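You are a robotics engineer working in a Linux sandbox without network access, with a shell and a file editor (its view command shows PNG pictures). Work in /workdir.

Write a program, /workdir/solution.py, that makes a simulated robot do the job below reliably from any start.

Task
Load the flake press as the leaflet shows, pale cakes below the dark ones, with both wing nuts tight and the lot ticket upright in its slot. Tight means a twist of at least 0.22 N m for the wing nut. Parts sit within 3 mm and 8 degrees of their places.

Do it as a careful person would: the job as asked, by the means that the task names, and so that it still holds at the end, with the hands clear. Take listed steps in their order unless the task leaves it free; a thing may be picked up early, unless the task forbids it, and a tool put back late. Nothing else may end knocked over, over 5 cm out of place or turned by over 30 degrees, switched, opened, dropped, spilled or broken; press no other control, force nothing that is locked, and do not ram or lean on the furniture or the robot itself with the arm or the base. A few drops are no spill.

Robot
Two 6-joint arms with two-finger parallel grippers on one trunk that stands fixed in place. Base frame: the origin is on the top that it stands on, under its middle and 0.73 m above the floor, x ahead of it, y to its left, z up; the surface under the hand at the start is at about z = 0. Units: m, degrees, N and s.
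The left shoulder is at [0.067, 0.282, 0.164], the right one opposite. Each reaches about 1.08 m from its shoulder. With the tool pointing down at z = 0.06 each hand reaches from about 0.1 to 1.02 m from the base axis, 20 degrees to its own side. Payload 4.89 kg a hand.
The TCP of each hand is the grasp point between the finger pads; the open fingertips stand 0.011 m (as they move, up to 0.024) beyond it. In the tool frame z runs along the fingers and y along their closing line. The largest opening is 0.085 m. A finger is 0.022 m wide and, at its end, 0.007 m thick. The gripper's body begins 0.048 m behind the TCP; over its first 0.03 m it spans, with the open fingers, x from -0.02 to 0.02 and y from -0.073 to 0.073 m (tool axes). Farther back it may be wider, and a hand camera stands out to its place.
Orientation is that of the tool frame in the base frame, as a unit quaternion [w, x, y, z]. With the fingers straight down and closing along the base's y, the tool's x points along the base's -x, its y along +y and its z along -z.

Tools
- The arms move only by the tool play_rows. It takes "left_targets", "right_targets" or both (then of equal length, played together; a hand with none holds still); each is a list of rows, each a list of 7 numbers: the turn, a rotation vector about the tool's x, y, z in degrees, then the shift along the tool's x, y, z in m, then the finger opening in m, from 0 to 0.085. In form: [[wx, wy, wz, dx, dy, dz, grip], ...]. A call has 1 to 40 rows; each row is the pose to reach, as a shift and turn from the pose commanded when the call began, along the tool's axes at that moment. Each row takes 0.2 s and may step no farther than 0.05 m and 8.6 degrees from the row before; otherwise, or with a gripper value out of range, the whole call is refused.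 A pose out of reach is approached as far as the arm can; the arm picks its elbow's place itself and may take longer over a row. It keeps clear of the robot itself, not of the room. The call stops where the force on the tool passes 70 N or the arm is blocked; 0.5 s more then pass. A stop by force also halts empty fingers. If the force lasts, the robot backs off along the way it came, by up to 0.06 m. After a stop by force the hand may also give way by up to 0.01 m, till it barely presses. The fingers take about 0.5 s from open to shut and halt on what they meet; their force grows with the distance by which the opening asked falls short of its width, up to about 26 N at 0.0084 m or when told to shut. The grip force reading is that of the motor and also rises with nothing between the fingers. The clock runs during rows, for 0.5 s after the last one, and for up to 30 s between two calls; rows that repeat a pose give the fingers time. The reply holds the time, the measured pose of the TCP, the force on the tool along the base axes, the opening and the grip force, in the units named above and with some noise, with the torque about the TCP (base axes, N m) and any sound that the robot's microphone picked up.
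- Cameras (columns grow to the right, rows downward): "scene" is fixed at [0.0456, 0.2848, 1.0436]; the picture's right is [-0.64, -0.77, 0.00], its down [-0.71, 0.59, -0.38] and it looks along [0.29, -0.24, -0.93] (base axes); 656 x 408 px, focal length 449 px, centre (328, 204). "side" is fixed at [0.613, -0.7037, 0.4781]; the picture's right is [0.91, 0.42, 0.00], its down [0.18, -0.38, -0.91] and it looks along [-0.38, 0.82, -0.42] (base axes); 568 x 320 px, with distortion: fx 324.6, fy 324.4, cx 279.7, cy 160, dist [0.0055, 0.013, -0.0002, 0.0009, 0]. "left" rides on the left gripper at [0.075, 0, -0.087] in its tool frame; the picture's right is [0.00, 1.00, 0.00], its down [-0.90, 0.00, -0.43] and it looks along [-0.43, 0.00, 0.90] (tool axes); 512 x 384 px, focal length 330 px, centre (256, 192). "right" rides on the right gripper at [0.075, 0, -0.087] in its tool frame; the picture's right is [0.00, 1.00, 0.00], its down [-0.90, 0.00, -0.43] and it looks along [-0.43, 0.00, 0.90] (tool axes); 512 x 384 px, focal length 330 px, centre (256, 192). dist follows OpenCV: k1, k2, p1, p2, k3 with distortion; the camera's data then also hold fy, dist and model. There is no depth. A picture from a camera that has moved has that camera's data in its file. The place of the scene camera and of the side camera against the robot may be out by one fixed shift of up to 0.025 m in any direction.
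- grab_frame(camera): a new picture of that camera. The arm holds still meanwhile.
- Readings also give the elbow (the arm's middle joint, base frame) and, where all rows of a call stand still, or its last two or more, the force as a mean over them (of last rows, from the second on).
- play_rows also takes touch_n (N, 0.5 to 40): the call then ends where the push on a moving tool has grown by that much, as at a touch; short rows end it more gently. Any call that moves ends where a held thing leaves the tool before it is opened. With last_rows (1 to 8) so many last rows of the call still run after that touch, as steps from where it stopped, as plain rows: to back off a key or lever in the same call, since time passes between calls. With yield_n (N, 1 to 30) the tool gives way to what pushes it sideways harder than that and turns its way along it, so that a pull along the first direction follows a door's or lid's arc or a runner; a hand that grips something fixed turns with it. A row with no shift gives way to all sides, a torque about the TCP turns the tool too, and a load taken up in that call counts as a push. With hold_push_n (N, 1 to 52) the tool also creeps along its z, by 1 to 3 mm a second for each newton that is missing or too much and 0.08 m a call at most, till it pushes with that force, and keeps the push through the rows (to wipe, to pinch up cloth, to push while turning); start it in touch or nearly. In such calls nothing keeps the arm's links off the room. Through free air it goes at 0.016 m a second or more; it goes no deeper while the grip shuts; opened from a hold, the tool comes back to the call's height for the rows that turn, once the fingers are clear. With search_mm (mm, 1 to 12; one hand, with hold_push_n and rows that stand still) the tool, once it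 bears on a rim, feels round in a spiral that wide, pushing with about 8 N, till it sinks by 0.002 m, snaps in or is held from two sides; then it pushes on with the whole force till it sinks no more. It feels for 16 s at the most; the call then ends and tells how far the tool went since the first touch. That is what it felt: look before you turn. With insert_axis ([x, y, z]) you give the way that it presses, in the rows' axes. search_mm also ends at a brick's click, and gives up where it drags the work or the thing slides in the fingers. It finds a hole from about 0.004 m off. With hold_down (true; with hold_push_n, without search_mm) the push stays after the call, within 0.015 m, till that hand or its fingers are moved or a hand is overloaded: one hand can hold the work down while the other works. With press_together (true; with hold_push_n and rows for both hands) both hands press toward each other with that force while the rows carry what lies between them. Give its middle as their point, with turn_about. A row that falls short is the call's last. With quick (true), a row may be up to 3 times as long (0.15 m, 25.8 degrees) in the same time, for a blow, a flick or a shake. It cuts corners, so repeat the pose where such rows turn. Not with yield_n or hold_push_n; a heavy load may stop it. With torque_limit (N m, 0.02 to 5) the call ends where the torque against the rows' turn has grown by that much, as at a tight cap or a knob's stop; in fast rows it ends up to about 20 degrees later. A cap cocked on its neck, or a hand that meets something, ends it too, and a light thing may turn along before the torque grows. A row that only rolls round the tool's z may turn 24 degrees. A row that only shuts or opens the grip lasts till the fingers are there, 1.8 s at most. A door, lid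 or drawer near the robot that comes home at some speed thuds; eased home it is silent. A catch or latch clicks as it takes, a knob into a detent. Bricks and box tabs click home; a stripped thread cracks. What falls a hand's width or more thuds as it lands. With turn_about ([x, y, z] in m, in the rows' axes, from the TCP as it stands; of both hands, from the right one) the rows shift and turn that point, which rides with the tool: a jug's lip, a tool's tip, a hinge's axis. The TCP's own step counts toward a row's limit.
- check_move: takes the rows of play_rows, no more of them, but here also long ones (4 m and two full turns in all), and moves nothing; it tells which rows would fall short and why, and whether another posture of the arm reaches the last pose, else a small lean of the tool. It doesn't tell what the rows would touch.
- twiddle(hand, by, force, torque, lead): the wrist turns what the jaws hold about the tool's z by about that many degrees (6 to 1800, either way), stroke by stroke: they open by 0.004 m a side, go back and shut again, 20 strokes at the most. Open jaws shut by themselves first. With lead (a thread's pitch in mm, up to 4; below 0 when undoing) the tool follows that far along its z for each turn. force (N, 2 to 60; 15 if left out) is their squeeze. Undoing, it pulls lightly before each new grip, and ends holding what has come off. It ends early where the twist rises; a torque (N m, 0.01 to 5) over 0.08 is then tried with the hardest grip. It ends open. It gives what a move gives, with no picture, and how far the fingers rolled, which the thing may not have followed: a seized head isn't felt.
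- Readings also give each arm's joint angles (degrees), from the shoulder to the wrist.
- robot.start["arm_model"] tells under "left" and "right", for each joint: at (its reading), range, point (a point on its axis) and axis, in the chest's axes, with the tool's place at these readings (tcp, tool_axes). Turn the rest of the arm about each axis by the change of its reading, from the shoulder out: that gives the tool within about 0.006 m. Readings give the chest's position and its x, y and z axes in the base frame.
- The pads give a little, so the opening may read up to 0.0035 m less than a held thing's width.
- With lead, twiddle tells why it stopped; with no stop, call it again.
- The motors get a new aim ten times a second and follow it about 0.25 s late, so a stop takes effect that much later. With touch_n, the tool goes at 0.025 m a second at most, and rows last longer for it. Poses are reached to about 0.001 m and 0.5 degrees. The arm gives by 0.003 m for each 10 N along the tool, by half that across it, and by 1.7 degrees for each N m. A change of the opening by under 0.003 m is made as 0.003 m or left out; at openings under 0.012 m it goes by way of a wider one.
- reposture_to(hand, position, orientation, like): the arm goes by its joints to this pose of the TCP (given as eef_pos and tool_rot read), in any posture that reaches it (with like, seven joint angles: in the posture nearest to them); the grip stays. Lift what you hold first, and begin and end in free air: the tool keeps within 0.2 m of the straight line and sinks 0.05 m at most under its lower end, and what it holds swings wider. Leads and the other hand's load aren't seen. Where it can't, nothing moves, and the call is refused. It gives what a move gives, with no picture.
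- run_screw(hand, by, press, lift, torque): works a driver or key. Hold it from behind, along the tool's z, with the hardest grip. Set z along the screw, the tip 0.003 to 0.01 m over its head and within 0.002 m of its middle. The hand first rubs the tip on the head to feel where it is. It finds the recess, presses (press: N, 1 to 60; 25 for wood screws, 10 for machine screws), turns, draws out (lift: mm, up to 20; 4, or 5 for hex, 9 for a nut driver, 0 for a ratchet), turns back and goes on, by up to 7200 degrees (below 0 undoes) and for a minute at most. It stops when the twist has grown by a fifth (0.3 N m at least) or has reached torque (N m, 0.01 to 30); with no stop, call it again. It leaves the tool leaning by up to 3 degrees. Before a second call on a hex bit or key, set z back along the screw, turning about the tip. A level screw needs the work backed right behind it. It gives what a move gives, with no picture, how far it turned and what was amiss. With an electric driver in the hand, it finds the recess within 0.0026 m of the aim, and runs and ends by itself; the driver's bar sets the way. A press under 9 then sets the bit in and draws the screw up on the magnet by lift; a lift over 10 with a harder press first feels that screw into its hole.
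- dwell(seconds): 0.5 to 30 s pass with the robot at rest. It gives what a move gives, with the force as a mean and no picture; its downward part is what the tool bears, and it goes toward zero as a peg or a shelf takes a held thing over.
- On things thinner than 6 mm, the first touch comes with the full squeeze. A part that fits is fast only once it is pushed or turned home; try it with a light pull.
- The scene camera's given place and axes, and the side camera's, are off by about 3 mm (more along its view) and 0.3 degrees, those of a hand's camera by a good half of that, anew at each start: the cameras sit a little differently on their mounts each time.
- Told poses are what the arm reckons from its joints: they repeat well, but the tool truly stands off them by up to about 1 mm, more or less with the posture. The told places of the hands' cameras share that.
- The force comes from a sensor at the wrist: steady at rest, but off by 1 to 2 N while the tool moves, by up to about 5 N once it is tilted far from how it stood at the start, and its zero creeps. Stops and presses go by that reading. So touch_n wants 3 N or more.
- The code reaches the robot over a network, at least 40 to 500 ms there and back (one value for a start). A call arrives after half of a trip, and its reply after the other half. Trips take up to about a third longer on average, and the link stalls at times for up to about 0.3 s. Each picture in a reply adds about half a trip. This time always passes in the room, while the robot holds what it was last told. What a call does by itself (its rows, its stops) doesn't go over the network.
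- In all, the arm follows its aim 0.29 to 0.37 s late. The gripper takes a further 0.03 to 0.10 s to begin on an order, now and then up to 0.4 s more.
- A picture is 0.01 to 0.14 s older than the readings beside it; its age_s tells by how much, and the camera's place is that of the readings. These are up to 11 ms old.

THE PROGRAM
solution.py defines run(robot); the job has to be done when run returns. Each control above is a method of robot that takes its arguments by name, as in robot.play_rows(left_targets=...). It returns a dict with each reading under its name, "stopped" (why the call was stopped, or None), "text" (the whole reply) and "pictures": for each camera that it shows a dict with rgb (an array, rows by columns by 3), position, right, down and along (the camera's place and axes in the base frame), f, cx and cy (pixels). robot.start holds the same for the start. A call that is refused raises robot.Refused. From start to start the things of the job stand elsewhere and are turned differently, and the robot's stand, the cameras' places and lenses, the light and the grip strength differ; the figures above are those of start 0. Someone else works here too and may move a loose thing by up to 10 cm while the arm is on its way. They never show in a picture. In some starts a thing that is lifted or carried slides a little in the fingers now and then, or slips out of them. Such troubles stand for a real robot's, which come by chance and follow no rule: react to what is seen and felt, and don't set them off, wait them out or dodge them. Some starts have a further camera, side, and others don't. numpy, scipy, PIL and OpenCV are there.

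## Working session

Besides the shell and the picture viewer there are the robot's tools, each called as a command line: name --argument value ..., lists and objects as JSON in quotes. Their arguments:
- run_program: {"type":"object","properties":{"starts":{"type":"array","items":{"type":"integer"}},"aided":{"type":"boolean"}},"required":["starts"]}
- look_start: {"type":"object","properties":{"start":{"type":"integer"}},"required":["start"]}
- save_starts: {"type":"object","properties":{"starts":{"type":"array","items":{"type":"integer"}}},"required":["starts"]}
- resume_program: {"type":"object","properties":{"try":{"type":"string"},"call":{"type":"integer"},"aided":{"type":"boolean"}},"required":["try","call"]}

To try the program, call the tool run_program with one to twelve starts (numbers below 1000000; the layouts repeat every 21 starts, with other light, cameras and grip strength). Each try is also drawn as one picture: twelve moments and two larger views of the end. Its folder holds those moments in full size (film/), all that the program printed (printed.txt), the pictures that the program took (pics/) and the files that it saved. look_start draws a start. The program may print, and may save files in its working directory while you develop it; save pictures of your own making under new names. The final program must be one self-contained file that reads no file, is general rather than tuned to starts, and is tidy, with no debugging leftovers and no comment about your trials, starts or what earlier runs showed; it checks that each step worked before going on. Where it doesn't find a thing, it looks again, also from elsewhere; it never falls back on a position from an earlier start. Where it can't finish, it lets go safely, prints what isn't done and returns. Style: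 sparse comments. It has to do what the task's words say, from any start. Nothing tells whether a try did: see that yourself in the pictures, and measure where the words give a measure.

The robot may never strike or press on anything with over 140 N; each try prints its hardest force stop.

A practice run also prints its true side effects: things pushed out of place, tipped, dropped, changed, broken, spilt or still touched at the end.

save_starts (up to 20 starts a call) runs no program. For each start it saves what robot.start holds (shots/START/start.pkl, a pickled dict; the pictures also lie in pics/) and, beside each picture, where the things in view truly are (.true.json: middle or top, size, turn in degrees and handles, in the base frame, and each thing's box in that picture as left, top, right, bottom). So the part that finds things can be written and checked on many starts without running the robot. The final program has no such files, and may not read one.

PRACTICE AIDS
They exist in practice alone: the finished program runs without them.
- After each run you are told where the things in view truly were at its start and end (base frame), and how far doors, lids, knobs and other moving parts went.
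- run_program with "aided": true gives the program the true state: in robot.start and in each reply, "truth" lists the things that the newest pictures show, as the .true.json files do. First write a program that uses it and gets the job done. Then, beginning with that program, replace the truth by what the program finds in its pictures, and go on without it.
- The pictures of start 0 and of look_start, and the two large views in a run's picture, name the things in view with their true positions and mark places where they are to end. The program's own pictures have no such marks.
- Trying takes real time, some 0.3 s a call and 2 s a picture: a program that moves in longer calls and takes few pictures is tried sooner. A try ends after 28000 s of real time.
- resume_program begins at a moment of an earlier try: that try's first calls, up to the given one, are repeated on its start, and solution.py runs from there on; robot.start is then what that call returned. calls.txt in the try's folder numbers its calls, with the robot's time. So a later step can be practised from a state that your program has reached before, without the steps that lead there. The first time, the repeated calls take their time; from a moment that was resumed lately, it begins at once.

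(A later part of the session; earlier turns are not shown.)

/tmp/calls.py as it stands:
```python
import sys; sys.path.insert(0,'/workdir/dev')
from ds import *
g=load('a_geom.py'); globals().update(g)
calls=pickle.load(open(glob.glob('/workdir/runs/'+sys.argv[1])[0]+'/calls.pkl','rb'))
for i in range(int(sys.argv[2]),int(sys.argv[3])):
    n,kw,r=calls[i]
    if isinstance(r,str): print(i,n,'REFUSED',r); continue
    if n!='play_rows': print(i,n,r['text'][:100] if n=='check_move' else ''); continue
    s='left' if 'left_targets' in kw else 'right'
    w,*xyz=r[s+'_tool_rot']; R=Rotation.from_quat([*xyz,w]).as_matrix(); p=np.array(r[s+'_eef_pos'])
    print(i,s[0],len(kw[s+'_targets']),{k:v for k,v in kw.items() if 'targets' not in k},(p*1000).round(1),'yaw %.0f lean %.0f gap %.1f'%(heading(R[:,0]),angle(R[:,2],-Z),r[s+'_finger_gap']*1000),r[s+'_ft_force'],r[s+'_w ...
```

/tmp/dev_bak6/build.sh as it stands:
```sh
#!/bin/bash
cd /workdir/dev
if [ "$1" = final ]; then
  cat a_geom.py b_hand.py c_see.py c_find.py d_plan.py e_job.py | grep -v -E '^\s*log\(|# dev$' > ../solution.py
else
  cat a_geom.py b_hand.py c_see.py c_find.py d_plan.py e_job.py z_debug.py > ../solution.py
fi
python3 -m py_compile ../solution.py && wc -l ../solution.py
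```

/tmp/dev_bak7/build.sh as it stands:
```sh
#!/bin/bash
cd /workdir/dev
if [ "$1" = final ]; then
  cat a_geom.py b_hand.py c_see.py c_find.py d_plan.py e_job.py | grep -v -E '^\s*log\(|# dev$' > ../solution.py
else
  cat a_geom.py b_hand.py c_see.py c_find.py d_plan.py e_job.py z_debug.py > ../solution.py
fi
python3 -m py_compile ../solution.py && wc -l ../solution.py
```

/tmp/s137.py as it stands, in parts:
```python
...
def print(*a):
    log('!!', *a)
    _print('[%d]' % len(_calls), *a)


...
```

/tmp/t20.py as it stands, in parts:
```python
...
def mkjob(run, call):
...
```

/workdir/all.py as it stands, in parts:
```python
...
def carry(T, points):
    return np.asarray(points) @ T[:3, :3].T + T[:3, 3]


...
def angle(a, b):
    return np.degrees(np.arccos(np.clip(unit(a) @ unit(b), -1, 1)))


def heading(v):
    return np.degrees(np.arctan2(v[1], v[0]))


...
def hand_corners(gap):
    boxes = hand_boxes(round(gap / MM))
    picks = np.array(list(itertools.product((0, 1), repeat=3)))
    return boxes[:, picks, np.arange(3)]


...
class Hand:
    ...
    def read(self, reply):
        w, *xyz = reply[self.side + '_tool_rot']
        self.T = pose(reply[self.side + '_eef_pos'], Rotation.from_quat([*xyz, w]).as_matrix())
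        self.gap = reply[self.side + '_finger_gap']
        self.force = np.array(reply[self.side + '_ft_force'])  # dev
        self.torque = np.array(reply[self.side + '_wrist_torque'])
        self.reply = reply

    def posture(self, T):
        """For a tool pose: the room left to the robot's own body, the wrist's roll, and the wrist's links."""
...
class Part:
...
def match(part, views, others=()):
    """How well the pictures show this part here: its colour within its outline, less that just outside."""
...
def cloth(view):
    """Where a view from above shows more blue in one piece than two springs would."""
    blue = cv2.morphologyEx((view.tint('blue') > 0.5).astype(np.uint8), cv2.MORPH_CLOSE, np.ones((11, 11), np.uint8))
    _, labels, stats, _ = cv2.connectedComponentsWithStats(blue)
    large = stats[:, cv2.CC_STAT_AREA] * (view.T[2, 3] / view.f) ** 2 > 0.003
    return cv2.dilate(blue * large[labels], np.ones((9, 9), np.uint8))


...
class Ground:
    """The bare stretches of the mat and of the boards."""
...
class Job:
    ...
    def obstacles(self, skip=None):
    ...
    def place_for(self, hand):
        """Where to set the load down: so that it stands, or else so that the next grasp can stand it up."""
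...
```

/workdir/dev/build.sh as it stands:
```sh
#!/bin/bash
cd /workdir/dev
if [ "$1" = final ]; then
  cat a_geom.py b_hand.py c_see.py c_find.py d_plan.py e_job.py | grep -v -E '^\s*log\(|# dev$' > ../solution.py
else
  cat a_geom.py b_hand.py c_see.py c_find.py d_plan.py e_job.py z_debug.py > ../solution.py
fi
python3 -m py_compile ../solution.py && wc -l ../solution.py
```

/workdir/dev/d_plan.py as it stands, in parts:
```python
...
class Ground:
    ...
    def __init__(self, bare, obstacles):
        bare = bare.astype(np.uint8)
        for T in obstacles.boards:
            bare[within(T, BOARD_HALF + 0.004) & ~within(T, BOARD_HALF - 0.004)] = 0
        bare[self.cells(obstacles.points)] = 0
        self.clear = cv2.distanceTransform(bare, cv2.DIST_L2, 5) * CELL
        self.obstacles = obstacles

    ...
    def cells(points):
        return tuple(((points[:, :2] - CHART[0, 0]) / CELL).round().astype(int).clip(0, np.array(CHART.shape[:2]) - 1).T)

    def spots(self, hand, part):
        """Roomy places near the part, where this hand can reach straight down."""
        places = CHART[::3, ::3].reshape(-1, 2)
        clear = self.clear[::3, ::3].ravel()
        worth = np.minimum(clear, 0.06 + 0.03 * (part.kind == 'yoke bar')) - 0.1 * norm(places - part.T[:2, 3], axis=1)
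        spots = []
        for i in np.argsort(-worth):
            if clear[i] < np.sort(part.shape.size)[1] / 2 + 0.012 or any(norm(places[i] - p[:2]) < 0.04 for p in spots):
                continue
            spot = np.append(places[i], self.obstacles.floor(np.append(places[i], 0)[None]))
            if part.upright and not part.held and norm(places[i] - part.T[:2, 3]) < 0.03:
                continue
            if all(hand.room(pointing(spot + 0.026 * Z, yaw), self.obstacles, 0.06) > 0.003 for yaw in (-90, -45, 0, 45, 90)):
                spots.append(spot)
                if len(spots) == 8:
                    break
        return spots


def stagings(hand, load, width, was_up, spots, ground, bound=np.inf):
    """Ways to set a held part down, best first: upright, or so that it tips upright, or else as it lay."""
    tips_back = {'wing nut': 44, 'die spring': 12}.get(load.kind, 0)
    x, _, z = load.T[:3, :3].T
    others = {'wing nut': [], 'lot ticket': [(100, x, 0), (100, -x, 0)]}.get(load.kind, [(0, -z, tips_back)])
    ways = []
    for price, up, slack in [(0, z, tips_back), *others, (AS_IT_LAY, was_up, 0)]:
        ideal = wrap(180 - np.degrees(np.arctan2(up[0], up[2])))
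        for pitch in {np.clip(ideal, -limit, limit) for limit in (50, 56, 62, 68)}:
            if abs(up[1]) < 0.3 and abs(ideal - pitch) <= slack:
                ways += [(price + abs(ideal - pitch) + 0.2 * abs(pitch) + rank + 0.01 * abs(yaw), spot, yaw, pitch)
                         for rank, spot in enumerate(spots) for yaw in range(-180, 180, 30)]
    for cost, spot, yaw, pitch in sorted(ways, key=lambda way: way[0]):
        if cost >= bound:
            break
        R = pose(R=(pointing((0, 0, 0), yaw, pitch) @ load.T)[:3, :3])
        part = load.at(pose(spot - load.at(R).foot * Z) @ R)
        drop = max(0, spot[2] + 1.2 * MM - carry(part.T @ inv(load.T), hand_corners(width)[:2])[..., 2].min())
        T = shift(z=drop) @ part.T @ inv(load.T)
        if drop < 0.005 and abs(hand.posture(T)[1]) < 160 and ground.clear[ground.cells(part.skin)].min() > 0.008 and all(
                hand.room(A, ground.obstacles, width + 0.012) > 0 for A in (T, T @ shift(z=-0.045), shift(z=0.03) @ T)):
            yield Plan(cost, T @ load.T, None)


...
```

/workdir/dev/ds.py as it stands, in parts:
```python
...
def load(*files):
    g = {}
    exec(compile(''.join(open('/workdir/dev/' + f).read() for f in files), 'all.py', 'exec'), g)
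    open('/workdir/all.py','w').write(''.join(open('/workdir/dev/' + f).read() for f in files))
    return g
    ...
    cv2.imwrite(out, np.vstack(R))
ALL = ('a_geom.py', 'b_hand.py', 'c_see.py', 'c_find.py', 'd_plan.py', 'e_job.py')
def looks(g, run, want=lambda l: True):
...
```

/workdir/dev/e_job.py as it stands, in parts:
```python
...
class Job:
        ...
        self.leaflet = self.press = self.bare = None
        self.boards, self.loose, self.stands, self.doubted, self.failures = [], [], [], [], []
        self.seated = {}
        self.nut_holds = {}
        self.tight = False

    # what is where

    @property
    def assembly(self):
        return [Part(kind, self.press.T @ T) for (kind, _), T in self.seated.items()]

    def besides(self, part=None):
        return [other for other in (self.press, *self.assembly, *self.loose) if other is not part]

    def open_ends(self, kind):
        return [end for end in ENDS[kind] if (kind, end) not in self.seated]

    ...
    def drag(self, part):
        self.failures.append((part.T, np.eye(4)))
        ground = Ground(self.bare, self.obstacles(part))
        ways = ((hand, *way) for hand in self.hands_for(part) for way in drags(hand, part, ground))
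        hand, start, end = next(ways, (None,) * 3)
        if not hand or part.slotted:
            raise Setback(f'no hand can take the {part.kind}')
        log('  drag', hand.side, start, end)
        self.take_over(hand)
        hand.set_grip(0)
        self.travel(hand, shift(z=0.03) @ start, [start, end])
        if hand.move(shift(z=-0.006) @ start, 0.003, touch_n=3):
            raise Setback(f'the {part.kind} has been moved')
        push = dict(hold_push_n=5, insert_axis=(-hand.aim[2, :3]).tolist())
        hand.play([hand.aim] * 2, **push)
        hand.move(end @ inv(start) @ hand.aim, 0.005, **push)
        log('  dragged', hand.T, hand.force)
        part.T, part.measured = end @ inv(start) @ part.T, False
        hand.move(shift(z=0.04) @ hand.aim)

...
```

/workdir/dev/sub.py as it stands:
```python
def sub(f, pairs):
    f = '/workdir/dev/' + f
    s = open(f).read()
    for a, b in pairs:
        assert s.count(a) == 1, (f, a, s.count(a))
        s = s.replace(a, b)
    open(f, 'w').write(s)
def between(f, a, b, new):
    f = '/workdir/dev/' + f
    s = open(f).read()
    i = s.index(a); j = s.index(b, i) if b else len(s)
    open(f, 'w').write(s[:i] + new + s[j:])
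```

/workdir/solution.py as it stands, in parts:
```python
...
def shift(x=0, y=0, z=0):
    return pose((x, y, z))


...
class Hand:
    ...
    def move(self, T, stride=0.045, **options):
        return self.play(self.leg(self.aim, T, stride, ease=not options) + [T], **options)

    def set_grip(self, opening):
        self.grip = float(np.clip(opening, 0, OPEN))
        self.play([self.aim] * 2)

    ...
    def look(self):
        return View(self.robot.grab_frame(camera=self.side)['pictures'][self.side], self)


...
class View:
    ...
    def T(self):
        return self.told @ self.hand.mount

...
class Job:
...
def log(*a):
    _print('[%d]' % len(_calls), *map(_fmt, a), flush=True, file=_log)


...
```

```bash
cd /workdir/runs; python3 /tmp/calls.py 045_start1017 494 503 | cut -c1-170; /tmp/lg 045_start1017 526 600 170; for r in 045_start1016 036_* 037_* 043_*; do grep -H -A1 -B2 "  ground" $r/log.txt | grep -v pre-grasp | cut -c1-140; done
```

```text
494 r 3 {} [ 174.4 -171.9   68.8] yaw 179 lean 0 gap 54.8 [0.7, -0.5, 0.3] [0.06, 0.11, 0.0] 
495 grab_frame 
496 r 13 {'touch_n': 5} [ 173.9 -171.8   23.9] yaw 179 lean 0 gap 54.8 [0.8, -0.3, 0.4] [0.05, 0.1, -0.01] 
497 r 11 {'touch_n': 3} [ 174.1 -171.8   20.2] yaw 179 lean 0 gap 54.8 [0.9, 0.1, 0.8] [-0.01, 0.13, -0.02] stopped in row 7 (right hand): the force on the tool changed b
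498 r 3 {} [ 173.9 -171.7   23. ] yaw 179 lean 0 gap 54.8 [-0.2, -0.4, 0.0] [0.06, -0.03, -0.03] 
499 r 2 {} [ 174.3 -171.6   24.3] yaw 179 lean 0 gap 8.4 [-1.5, 2.6, 5.2] [0.22, -0.05, 0.04] stopped in row 2 (right hand): the force on the tool passed its limit at 70 
500 r 2 {} [ 174.1 -172.1   24.3] yaw 179 lean 0 gap 16.0 [1.0, -0.1, 0.3] [0.04, 0.16, -0.02] 
501 r 3 {} [ 174.3 -172.1   63.5] yaw 179 lean 0 gap 16.0 [0.6, 0.1, -0.3] [-0.01, 0.09, -0.03] 
502 r 11 {} [ 174.4 -172.1  189.8] yaw 179 lean 0 gap 16.0 [0.5, 0.1, -0.2] [-0.03, 0.09, -0.05] 
[526] press left 3 <[303.2, 57.8, 0.0] yaw -158.5 tilt 0.0> 0.6431 [0.4, -1.1, 1.7, 0.1, 0.0, 0.0]
[526] survey ((wing nut <[194.1, -177.2, 8.8] yaw -22.8 tilt 129.2> 0.471) (lot ticket <[316.0, -235.4, 36.0] yaw 179.7 tilt 0.0> 0.9399))
[526] == wing nut None
[537] press right 3 <[302.8, 58.0, 0.0] yaw -158.9 tilt 0.0> 0.8176 [1.1, 1.9, -5.8, -0.0, 0.1, 0.0]
[546]   inspect 3 <[190.6, -172.8, 15.0] yaw 177.8 tilt 49.7> 0.8427
[546]   grasp 28.5 <[191.0, -172.8, 32.1] yaw -179.6 tilt 168.0> 0.01799
[550]   pre-grasp [0.3, -0.3, 0.0] 0.3388 0.802
[552]   ground [-0.1, -0.5, 7.5] [0.2, -0.3, 1.1]
[554]   gripped 0.0176 35.9 [-1.5, -0.5, -6.3]
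[555] == wing nut wing nut
[555]   staging 12.63 <[254.0, -174.0, 25.6] yaw -151.7 tilt 0.0> <[260.5, -170.2, 33.5] yaw -150.0 tilt 118.3>
[558]   hold [0.3, -0.4, -0.1] [0.1, 0.0, -0.9] (1.413 1.452) 1.653
[560]   down [0.2, 0.2, -2.1]
[562] == wing nut None
[571]   inspect 3 <[254.6, -173.9, 21.5] yaw -150.1 tilt 0.0> 0.8197
[571]   grasp 1.361 <[254.6, -173.9, 36.9] yaw -150.1 tilt 180.0> 0.018
[575]   pre-grasp [-0.1, 0.1, 0.0] 0.3106 0.7746
[577]   gripped 0.018 35.8 [0.3, -0.1, 0.2]
[578] == wing nut wing nut
[582]   press check 0.4314
[582]   hold [0.0, -0.5, 0.1] [0.0, 0.0, -1.1] (1.371 1.392) 1.965
[585]   lowered 0.4036 3.107 [0.9, 0.3, 1.1] [0.3, 0.1]
[588]   thread 304 0.1533 0.1534
045_start1016/log.txt-[552]   grasp 200.9 <[171.9, -174.6, 23.5] yaw -176.6 tilt 180.0> 0.04005
045_start1016/log.txt:[558]   ground [-0.5, 0.5, 3.9] [0.5, 0.9, -0.2]
045_start1016/log.txt-[560]   gripped 0.04 38.9 [0.2, 0.3, -0.7]
--
045_start1016/log.txt-[580]   grasp 72.97 <[297.8, -311.8, 25.3] yaw 85.9 tilt 168.0> 0.04004
045_start1016/log.txt:[586]   ground [-0.3, 0.1, 4.1] [-0.3, 0.8, 0.2]
045_start1016/log.txt-[588]   gripped 0.04 38.9 [0.1, 0.0, -1.0]
036_start231/log.txt-[483]   grasp 200.4 <[172.0, -184.5, 23.5] yaw 178.7 tilt 180.0> 0.04009
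036_start231/log.txt:[489]   ground [-0.3, 0.4, 3.6] [0.2, -0.1, 1.2]
036_start231/log.txt-[491]   gripped 0.0402 34.9 [0.2, -0.6, -0.8]
--
036_start231/log.txt-[508]   grasp 73.16 <[308.9, -319.8, 25.3] yaw 89.6 tilt 168.0> 0.04003
036_start231/log.txt:[514]   ground [-0.4, -0.2, 3.8] [0.6, 0.4, 0.8]
036_start231/log.txt-[516]   gripped 0.0402 35.2 [-0.4, 0.2, -0.7]
036_start237/log.txt-[531]   grasp 242.2 <[167.4, -313.1, 26.1] yaw 3.3 tilt 153.0> 0.04001
036_start237/log.txt:[538]   ground [0.5, 0.2, 3.5] [0.3, -0.1, 1.0]
036_start237/log.txt-[540]   gripped 0.04 22 [-0.1, -0.4, -0.9]
--
036_start237/log.txt-[558]   grasp 86.43 <[196.5, -119.7, 25.3] yaw 1.1 tilt 168.0> 0.04004
036_start237/log.txt:[565]   ground [-0.0, 0.1, 4.0] [0.3, -0.2, 0.5]
036_start237/log.txt-[567]   gripped 0.04 21.7 [-0.4, -0.0, -0.9]
036_start239/log.txt-[532]   grasp 200.3 <[173.1, -173.8, 23.5] yaw -176.4 tilt 180.0> 0.04006
036_start239/log.txt:[538]   ground [-0.4, 0.2, 4.0] [0.7, -0.8, 1.0]
036_start239/log.txt-[540]   gripped 0.0399 41.8 [0.8, 0.5, -0.7]
--
036_start239/log.txt-[557]   grasp 73.01 <[296.3, -302.4, 25.3] yaw 118.7 tilt 168.0> 0.04004
036_start239/log.txt:[563]   ground [0.3, 0.4, 3.9] [0.9, -0.5, 0.6]
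036_start239/log.txt-[565]   gripped 0.0399 42.1 [0.6, -0.5, -0.9]
036_start240/log.txt-[548]   grasp 37.47 <[173.7, -172.9, 23.7] yaw 178.9 tilt 180.0> 0.03872
036_start240/log.txt:[554]   ground [-0.1, -0.2, 4.0] [0.8, -1.2, 0.9]
036_start240/log.txt-[556]   gripped 0.004 18.2 [0.2, -0.3, 0.3]
--
036_start240/log.txt-[602]   grasp 37.45 <[192.0, -174.4, 31.5] yaw -176.5 tilt 160.0> 0.01797
036_start240/log.txt:[608]   ground [0.5, 0.1, 6.5] [1.9, -0.3, 1.1]
036_start240/log.txt-[610]   gripped 0.0175 21.7 [-3.1, 0.1, -4.9]
043_start250/log.txt-[643]   grasp 65.41 <[308.2, -167.8, 36.3] yaw -41.7 tilt 168.0> 0.04016
043_start250/log.txt:[650]   ground [0.4, -0.3, 4.4] [-0.3, -0.2, 0.5]
043_start250/log.txt-[652]   gripped 0.04 25.3 [0.1, -0.1, -1.5]
```

```bash
cd /workdir/dev && cat > /tmp/hook3.py <<'E'


def _work(self):
    hand = min(self.hands, key=lambda h: h.T[2, 3])
    self.active = hand
    hand.look()
    for opening in (0.047, 0.043, 0.039, 0.035, 0.031, 0.027):
        hand.set_grip(opening)
        log(opening, hand.gap, hand.reply[hand.side + '_grip_force'], hand.force, hand.T)
        hand.look()
    hand.move(shift(z=0.03) @ hand.aim)
    log(hand.gap)
    hand.look()


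Job.work = _work
Job.withdraw = lambda self: None
E
./build.sh; cat /tmp/hook3.py >> ../solution.py
```

```text
1728 ../solution.py
```

resume_program --try "045_start1017" --call 499

```text
start 1017: the program ran to its end; ended at 858 s after 15 calls; force stops 0; side effects: wj nut0 is still touched; picture: runs/046_start1017/film.png
truly, at the start (base frame, m): press bed middle [0.303, 0.059, 0.065], turned -159.0 degrees; pale leaf cake middle [0.216, 0.39, 0.019], turned -27.0 degrees; dark leaf cake middle [0.208, 0.228, 0.019], turned 46.0 degrees; parting plate middle [0.312, -0.085, 0.023], turned -90.0 degrees; follower block middle [0.305, 0.34, 0.025], turned -170.0 degrees; die spring middle [0.401, 0.269, 0.024], turned 57.0 degrees; pale leaf cake middle [0.233, 0.315, 0.019], turned -85.0 degrees; dark leaf cake middle [0.331, 0.246, 0.019], turned -125.0 degrees; parting plate middle [0.312, -0.17, 0.023], turned -90.0 degrees; follower block middle [0.412, 0.213, 0.025], turned 8.0 degrees; die spring middle [0.29, 0.411, 0.024], turned -145.0 degrees; yoke bar middle [0.4, -0.15, 0.017], turned -90.0 degrees; lot ticket middle [0.315, -0.235, 0.036], turned 180.0 degrees; wing nut middle [0.18, -0.172, 0.009], turned -91.0 degrees; wing nut middle [0.258, -0.205, 0.022], turned -79.0 degrees; flake press leaflet middle [0.586, 0.041, 0.133], turned -90.0 degrees
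truly, at the end (base frame, m): press bed middle [0.303, 0.058, 0.065], turned -159.0 degrees; pale leaf cake middle [0.269, 0.045, 0.026], turned 22.0 degrees; dark leaf cake middle [0.269, 0.044, 0.047], turned 111.0 degrees; parting plate middle [0.27, 0.045, 0.036], turned -69.0 degrees; follower block middle [0.27, 0.044, 0.069], turned -159.0 degrees; die spring middle [0.386, 0.091, 0.108], turned 43.0 degrees; pale leaf cake middle [0.337, 0.071, 0.026], turned 111.0 degrees; dark leaf cake middle [0.337, 0.071, 0.047], turned -69.0 degrees; parting plate middle [0.337, 0.071, 0.036], turned -159.0 degrees; follower block middle [0.337, 0.071, 0.069], turned 111.0 degrees; die spring middle [0.221, 0.025, 0.108], turned 121.0 degrees; yoke bar middle [0.303, 0.058, 0.089], turned -159.0 degrees; lot ticket middle [0.315, -0.235, 0.036], turned 180.0 degrees; wing nut middle [0.18, -0.172, 0.039], turned -91.0 degrees; wing nut middle [0.22, 0.026, 0.132], turned -162.0 degrees; fittings board middle [0.315, -0.15, 0.012], turned -90.0 degrees
[15] Not done: 2 x pale cake not in place, 2 x parting plate not in place, 2 x dark cake not in place, 2 x follower block not in place, 1 x yoke bar not in place, 2 x die spring not in place, 2 x wing nut not in place, 1 x lot ticket not in place, wing nuts not tight
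```

```bash
cd /workdir/runs; cat 046_start1017/log.txt | cut -c1-200; cat > /tmp/t40.py <<'E'
import pickle,cv2,sys,numpy as np
L=pickle.load(open(f'/workdir/runs/{sys.argv[1]}/looks.pkl','rb'))
ims=[cv2.resize(cv2.imdecode(l['pic']['rgb'],1)[170:330,156:356,::-1],None,fx=1.6,fy=1.6,interpolation=cv2.INTER_CUBIC) for l in L[:8]]
while len(ims)%4: ims.append(ims[0]*0)
cv2.imwrite('/tmp/m.png',np.vstack([np.hstack(ims[i:i+4]) for i in range(0,len(ims),4)]))
E
python3 /tmp/t40.py 046_start1017
```

```text
[2] 0.047 0.0468 0 [-0.4, -0.4, 0.1] <[174.1, -171.8, 22.9] yaw 178.5 tilt 179.7>
[4] 0.043 0.0428 0.1 [0.0, -0.4, -0.1] <[174.1, -171.7, 22.9] yaw 178.5 tilt 179.7>
[6] 0.039 0.0388 0 [-0.1, -0.1, 0.1] <[174.1, -171.7, 22.9] yaw 178.5 tilt 179.7>
[8] 0.035 0.0384 17.2 [-0.1, -0.1, 0.0] <[174.1, -171.7, 23.0] yaw 178.5 tilt 179.7>
[10] 0.031 0.0384 33.9 [-0.2, 0.1, 0.2] <[174.1, -171.7, 23.0] yaw 178.5 tilt 179.7>
[12] 0.027 0.0384 33.9 [-0.3, 0.0, 0.3] <[174.1, -171.7, 23.0] yaw 178.5 tilt 179.7>
[14] 0.0384
[15] !! Not done: 2 x pale cake not in place, 2 x parting plate not in place, 2 x dark cake not in place, 2 x follower block not in place, 1 x yoke bar not in place, 2 x die spring not in place, 2 x w
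```

View /tmp/m.png

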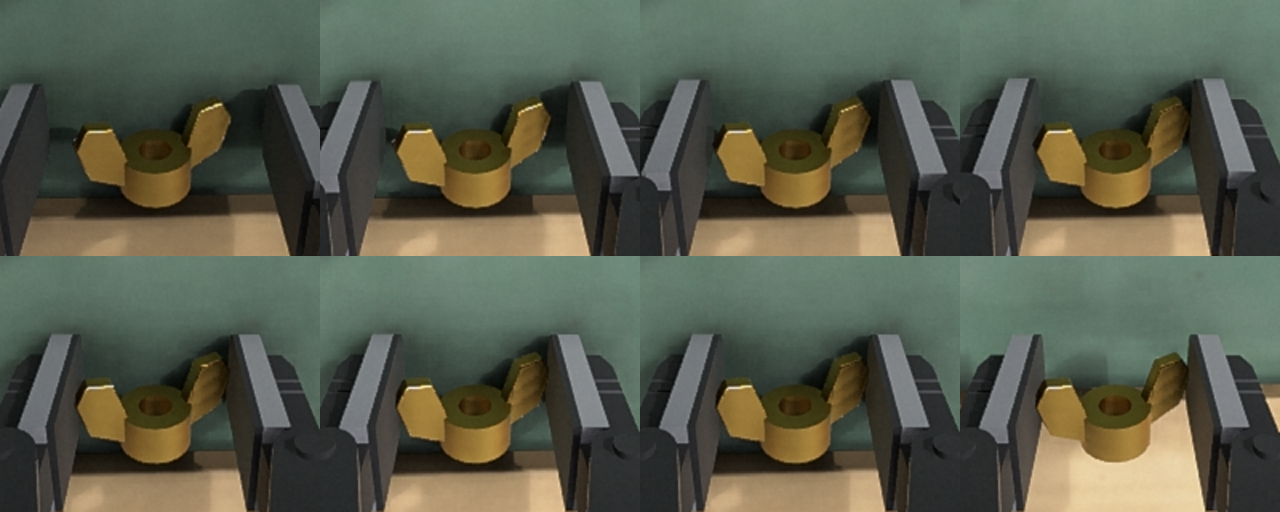

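```bash
cd /workdir/dev && python3 - <<'E'
from sub import sub
sub('b_hand.py', [("""    @property
    def lost_load(self):""", """    def close_on(self, width):
        \"\"\"Meet a thing of this width in small steps, lest it be flipped, and shut hard only if it is there.\"\"\"
        for opening in width + np.array([0.004, 0, -0.004, -0.008]):
            if opening > 0.012:
                self.set_grip(opening)
        if self.gap > width - 0.0035:
            self.set_grip(0)

    @property
    def lost_load(self):""")])
sub('e_job.py', [("""        hand.set_grip(0)
        log('  gripped'""", """        hand.close_on(grasp.width)
        log('  gripped'""")])
E
/tmp/lg 045_start1016 545 625 200 | grep -E "grasp|staging|down|inspect"; sed -n 1,75p c_find.py
```

```text
[552]   inspect 3 <[176.8, -174.3, 7.4] yaw -87.1 tilt 122.0> 0.8266
[552]   grasp 200.9 <[171.9, -174.6, 23.5] yaw -176.6 tilt 180.0> 0.04005
[556]   pre-grasp [0.2, -0.1, 0.0] 0.2455 0.7206
[561]   staging 200.6 <[299.0, -318.0, 8.5] yaw -150.5 tilt 122.0> <[296.6, -313.9, 23.8] yaw 120.0 tilt 180.0>
[564]   staging 201.7 <[299.0, -318.0, 12.3] yaw 179.2 tilt 122.0> <[299.0, -312.1, 24.6] yaw 90.0 tilt 175.8>
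[569]   down [-0.4, -0.1, -1.2]
[580]   inspect 3 <[297.4, -317.9, 7.4] yaw 176.2 tilt 122.8> 0.8675
[580]   grasp 72.97 <[297.8, -311.8, 25.3] yaw 85.9 tilt 168.0> 0.04004
[584]   pre-grasp [-0.3, -0.3, -0.0] 0.2579 0.8427
[589]   staging 56.37 <[299.0, -318.0, 13.8] yaw -90.4 tilt 42.8> <[314.6, -318.0, 22.7] yaw 180.0 tilt 112.0>
[594]   down [-0.1, 0.2, 0.3]
[605]   inspect 3 <[308.6, -315.3, 10.5] yaw -86.0 tilt 0.0> 0.8317
[605]   grasp 2.17 <[308.6, -315.3, 25.9] yaw 94.0 tilt 180.0> 0.018
[609]   pre-grasp [-0.2, -0.5, 0.0] 0.1962 0.842


# ---------------------------------------------------------------- finding things

CELL = 0.003
CHART = np.moveaxis(np.mgrid[0.02:0.75:CELL, -0.75:0.75:CELL], 0, -1)
BOARD_HALF = np.array([0.114, 0.114])
LEAFLET = np.array([(x, y, z) for x, z in ((0, 0), (0.193, 0.265), (0.193, 0)) for y in (-0.21, 0.21)])
LOOSE, FLAT = (15, 15, 10, 12, 12, 25), (15, 15, 0.01, 0.01, 0.01, 25)
SURE = 0.45
LEVELS = (0, BOARD_TOP, BOARD_TOP + 9)


def chart(views, colour, z):
    """The bench from above at this height: 1 where it has the colour, -1 where not, 0 where unseen."""
    total, count = 0, 1e-6
    for view in views:
        pixels = view.project(np.dstack([CHART, np.full(CHART.shape[:2], z)]))
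        seen = view.sees(pixels)
        total, count = total + seen * (2 * sample(view.tint(colour), pixels) - 1), count + seen
    return (total / count).astype(np.float32)


def find_patch(image, inner, outer, yaws):
    """Where the image is high in the inner rectangle and low in the rest of the outer one: (score, pose)."""
    reach = int(norm(np.abs(outer).max(0)) / CELL) + 1
    cells = np.moveaxis(np.mgrid[-reach:reach + 1, -reach:reach + 1], 0, -1) * CELL
    best = -np.inf, None
    for yaw in yaws:
        local = cells @ turn(Z, yaw)[:2, :2]
        inside, within = (ramp(np.minimum(local - low, high - local).min(2), -CELL / 2, CELL / 2) for low, high in (inner, outer))
        kernel = inside / inside.sum() - (within - inside) / (within - inside).sum()
        scores = cv2.filter2D(image, -1, kernel, borderType=cv2.BORDER_CONSTANT) / 2
        if scores.max() > best[0]:
            best = scores.max(), shift(*CHART[np.unravel_index(scores.argmax(), scores.shape)]) @ turn(Z, yaw)
    return best


def within(T, half):
    return (np.abs((CHART - T[:2, 3]) @ T[:2, :2]) < half).all(2)


def find_leaflet(views):
    image = chart(views, 'white', 0.004) - chart(views, 'mat', 0)
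    score, T = find_patch(image / 2, ((0, -0.21), (0.02, 0.21)), ((-0.02, -0.25), (0.02, 0.25)), range(-20, 21, 2))
    return carry(T, LEAFLET) if score > 0.35 else None


def find_boards(views):
    image = (chart(views, 'wood', BOARD_TOP * MM) - chart(views, 'mat', BOARD_TOP * MM)) / 2
    boards = []
    for _ in range(2):
        score, T = find_patch(image, (-BOARD_HALF, BOARD_HALF), (-BOARD_HALF - 0.012, BOARD_HALF + 0.012), range(-45, 45))
        if score > 0.35:
            boards.append(T)
            image[within(T, BOARD_HALF)] = -1
    return boards


def find_press(views):
    """The press's pose, but for which of its long sides has the slot."""
    half = PRESS.size[:2] / 2
    score, T = find_patch(chart(views, 'steel', BED_TOP * MM), (-half, half), (-half - 0.02, half + 0.02), range(0, 180, 3))
    return T if score > 0.25 else None


def slot_darkness(press, views, others):
    line = np.linspace((-12, SLOT_Y, SLOT_TOP + 0.5), (12, SLOT_Y, SLOT_TOP + 0.5), 25) * MM
    light = [sample(view.light, view.project(carry(press.T, line))[None])[0][in_sight(press, line, view, others)]
             - np.median(view.light[view.tint('steel') > 0.5]) for view in views]
    return -np.concatenate([*light, [0]]).mean()


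def resting(kind):
    """The turns in which a part may come to lie."""
```

```bash
cd /workdir/dev && python3 - <<'E'
from sub import sub
sub('d_plan.py', [("""        bare = bare.astype(np.uint8)
""", """        bare = bare.astype(np.uint8)
        self.clutter = cv2.morphologyEx(1 - bare, cv2.MORPH_OPEN, np.ones((13, 13), np.uint8))
"""),
("""    def spots(self, hand, part):""", """    def brushes(self, T, gap):
        \"\"\"Whether the hand would lie low over something of unknown height, such as a cloth.\"\"\"
        corners = carry(T, hand_corners(gap)).reshape(-1, 3)
        return self.clutter[self.cells(corners[corners[:, 2] < 0.055])].any()

    def spots(self, hand, part):"""),
("""                ways += [(price + abs(ideal - pitch) + 0.2 * abs(pitch) + rank + 0.01 * abs(yaw), spot, yaw, pitch)
                         for rank, spot in enumerate(spots) for yaw in range(-180, 180, 30)]
    for cost, spot, yaw, pitch in sorted(""", """                cost = price + abs(ideal - pitch) + 0.2 * abs(pitch)
                ways += [(cost + rank + 0.01 * abs(yaw) + 30 * brushing, spot, yaw, pitch, brushing)
                         for rank, spot in enumerate(spots) for yaw in range(-180, 180, 30) for brushing in (False, True)]
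    for cost, spot, yaw, pitch, brushing in sorted("""),
("""        if drop < 0.005 and abs(hand.posture(T)[1]) < 160 and ground.clear[ground.cells(part.skin)].min() > 0.008 and all(
""", """        if drop >= 0.005 or brushing != any(ground.brushes(A, width) for A in (T, T @ shift(z=-0.045))):
            continue
        if abs(hand.posture(T)[1]) < 160 and ground.clear[ground.cells(part.skin)].min() > 0.008 and all(
""")])
E
./build.sh; cat /tmp/t20.py; cat ds.py | head -30
```

```text
1745 ../solution.py
import sys; sys.path.insert(0,'/workdir/dev')
import ds, pickle, numpy as np, time
g=ds.load(*ds.ALL); g['log']=lambda *a:None
globals().update({k:v for k,v in g.items() if not k.startswith('__')})
def mkjob(run, call):
    start=pickle.load(open('/workdir/shots/0/start.pkl','rb'))
    class R: Refused=ValueError
    R.start=start
    job=Job(R)
    l=[l for l in pickle.load(open(f'/workdir/runs/{run}/looks.pkl','rb')) if l['call']>=call][0]
    job.press=Part('press',l['press']); job.seated=dict(l['seated']); job.stands=l['stands']; job.boards=l['boards']; job.leaflet=l['leaflet']; job.bare=l['bare']
    job.loose=[Part(*p) for p in l['loose']]
    return job,l
if __name__=='__main__':
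    job,l=mkjob('024_start105',434)
    hand=job.hands[1]
    nut=[p for p in job.loose if p.kind=='wing nut' and not p.upright][0]
    print(nut.T.round(3))
    for yaw in range(0,360,30):
        part=nut.at(pose(nut.T[:3,3])@turn(Z,yaw)@pose(R=nut.T[:3,:3]))
        job.loose=[p for p in job.loose if p.upright]+[part]
        obs=job.obstacles(part)
        t=time.time(); opts=grasps(hand,part,obs)
        ground=Ground(job.bare,obs); spots=ground.spots(hand,part)
        out=[]
        for o in opts:
            load=part.at(inv(o.T)@part.T)
            p=staging(hand,load,o.width,o.T[2,:3],spots,ground,150)
            z=load.T[:3,2]
            out.append((round(o.cost),round(angle(o.T[:3,2],-Z)),round(wrap(180-np.degrees(np.arctan2(z[0],z[2])))),p and round(p.cost)))
        print(yaw,len(opts),len(spots),[o for o in out if abs(o[2])<115][:12],round(time.time()-t,1))
import pickle, glob, os, types
import numpy as np
NAMES = {'pale leaf cake': 'pale cake', 'dark leaf cake': 'dark cake'}
def load(*files):
    g = {}
    exec(compile(''.join(open('/workdir/dev/' + f).read() for f in files), 'all.py', 'exec'), g)
    open('/workdir/all.py','w').write(''.join(open('/workdir/dev/' + f).read() for f in files))
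    return g
def sets():
    for f in sorted(glob.glob('/workdir/runs/009_*/data.pkl') + glob.glob('/workdir/runs/010_*/data.pkl')):
        yield int(f.split('start')[1].split('/')[0]), *pickle.load(open(f, 'rb'))
class H:
    def __init__(s, side): s.side, s.mount, s.cast, s.load = side, np.eye(4), None, None
def mkview(g, hands, d):
    h = hands[d['side']]; h.T, h.gap = d['T'], d['gap']
    v = g['View'](d['pic'], h); v.raw = d['pic']['rgb']; return v
def draw(g, view, parts, others=(), sc=3, crop=True, creases=True, pad=14):
    import cv2
    im = cv2.resize(view.raw[..., ::-1], None, fx=sc, fy=sc, interpolation=cv2.INTER_CUBIC); allp = []
    for p in parts:
        w, px, n, rim, L = g['contour'](p, view, [o for o in others if o is not p], creases); allp.append(px)
        for q, r in zip((px + 0.5) * sc - 0.5, rim): cv2.circle(im, tuple((q * 4).round().astype(int).tolist()), 4, (0, 0, 255) if r else (0, 255, 255), -1, cv2.LINE_AA, 2)
    allp = np.vstack(allp) if allp else []
    if crop and len(allp):
        a = ((allp.min(0) - pad) * sc).clip(0).astype(int); b = ((allp.max(0) + pad) * sc).astype(int); im = im[a[1]:b[1], a[0]:b[0]]
    return im
def sheet(ims, out='/tmp/m.png', width=1600):
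    import cv2
    rows = [[]]; x = 0
    for im in ims:
```

```bash
cd /workdir/dev && cat > /tmp/t41.py <<'E'
exec(open('/tmp/t20.py').read().split("if __name__")[0])
import re,glob
for f in sorted(glob.glob('/workdir/runs/03[67]_*/log.txt')+glob.glob('/workdir/runs/04[35]_*/log.txt')):
    run=f.split('/')[-2]
    looks=pickle.load(open(f'/workdir/runs/{run}/looks.pkl','rb'))
    last=None
    for line in open(f):
        m=re.match(r'\[(\d+)\]   staging (\S+) .*> <(.*)>',line)
        if not m or float(m[3].split()[-1])>150: continue
        c=int(m[1]); job,l=mkjob(run,c)
        if not l['load']: continue
        hand=job.hands[l['side']=='right']
        pre=[k for k in looks if k['tag']=='fetch' and k['call']<=c][-1]
        hand.load=Part(l['load'][0],l['load'][1],True); hand.width=hand.gap=l['gap']; hand.T=hand.aim=pre['T']; hand.taken_at=pre['part'][1]
        t=time.time(); p=job.place_for(hand); T=p.goal@inv(hand.load.T)
        G=Ground(job.bare,job.obstacles())
        print(run[4:],l['load'][0],'old',m[2],m[3],'new %.1f'%p.cost,(T[:3,3]*1000).round(),round(heading(T[:3,0])),round(angle(T[:3,2],Z)),G.brushes(T,hand.width),'%.1fs'%(time.time()-t))
E
python3 /tmp/t41.py
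```

```text
start231 pale cake old 7.1 [436.1, 147.4, 26.9] yaw -150.0 tilt 146.0 new 8.0 [419. 152.  27.] -60 146 False 0.4s
start231 wing nut old 56.61 [323.8, -327.0, 22.9] yaw 180.0 tilt 112.0 new 58.2 [ 379. -143.   34.] 120 112 False 0.2s
start232 pale cake old 6.8 [284.1, 285.0, 38.3] yaw 180.0 tilt 146.0 new 6.8 [284. 285.  38.] 180 146 False 0.1s
start237 wing nut old 6.8 [318.9, -471.0, 28.0] yaw 180.0 tilt 146.0 new 7.1 [ 319. -472.   28.] 150 146 False 0.1s
start237 wing nut old 63.54 [276.5, 130.8, 33.3] yaw -150.0 tilt 112.0 new 63.5 [277. 131.  33.] -150 112 False 0.3s
start239 wing nut old 56.73 [314.7, -309.0, 22.0] yaw 180.0 tilt 112.0 new 62.2 [ 366. -157.   33.] -30 112 False 0.2s
start239 wing nut old 57.48 [390.5, -171.1, 31.7] yaw 150.0 tilt 112.0 new 62.2 [ 366. -157.   33.] -30 112 False 0.2s
start239 lot ticket old 12.9 [293.7, 272.5, 40.2] yaw 150.0 tilt 117.0 new 12.9 [294. 272.  40.] 150 117 False 0.1s
start240 wing nut old 11.24 [259.7, -129.0, 34.9] yaw 180.0 tilt 123.8 new 11.2 [ 260. -129.   35.] 180 124 False 0.2s
start240 wing nut old 21.19 [259.9, -129.0, 33.4] yaw -180.0 tilt 118.0 new 11.2 [ 260. -129.   35.] 180 124 False 0.2s
start235 die spring old 25.9 [377.2, 302.8, 31.5] yaw -150.0 tilt 112.0 new 27.9 [359. 339.  32.] -150 112 False 0.1s
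start238 die spring old 27.37 [377.4, 284.9, 31.5] yaw -150.0 tilt 112.0 new 58.4 [377. 285.  32.] -150 112 False 0.3s
start245 die spring old 30.12 [359.8, 186.1, 31.5] yaw -150.0 tilt 112.0 new 30.1 [360. 186.  32.] -150 112 False 0.2s
start249 pale cake old 6.8 [320.8, 195.0, 26.5] yaw 180.0 tilt 146.0 new 7.1 [319. 201.  26.] -150 146 False 0.5s
start250 die spring old 28.2 [370.7, 282.1, 31.5] yaw -120.0 tilt 112.0 new 58.2 [371. 282.  32.] -120 112 True 0.3s
start250 wing nut old 48.58 [394.3, -219.0, 34.0] yaw -180.0 tilt 112.0 new 48.2 [ 387. -231.   34.] 120 112 False 0.2s
start250 wing nut old 45.67 [391.1, -219.0, 32.8] yaw -180.0 tilt 112.0 new 48.2 [ 387. -231.   34.] 120 112 False 0.3s
start1016 wing nut old 56.37 [314.6, -318.0, 22.7] yaw 180.0 tilt 112.0 new 61.0 [ 379. -124.   34.] 120 112 False 0.2s
start1017 wing nut old 12.63 [260.5, -170.2, 33.5] yaw -150.0 tilt 118.3 new 12.6 [ 261. -170.   33.] -150 118 False 0.2s
```

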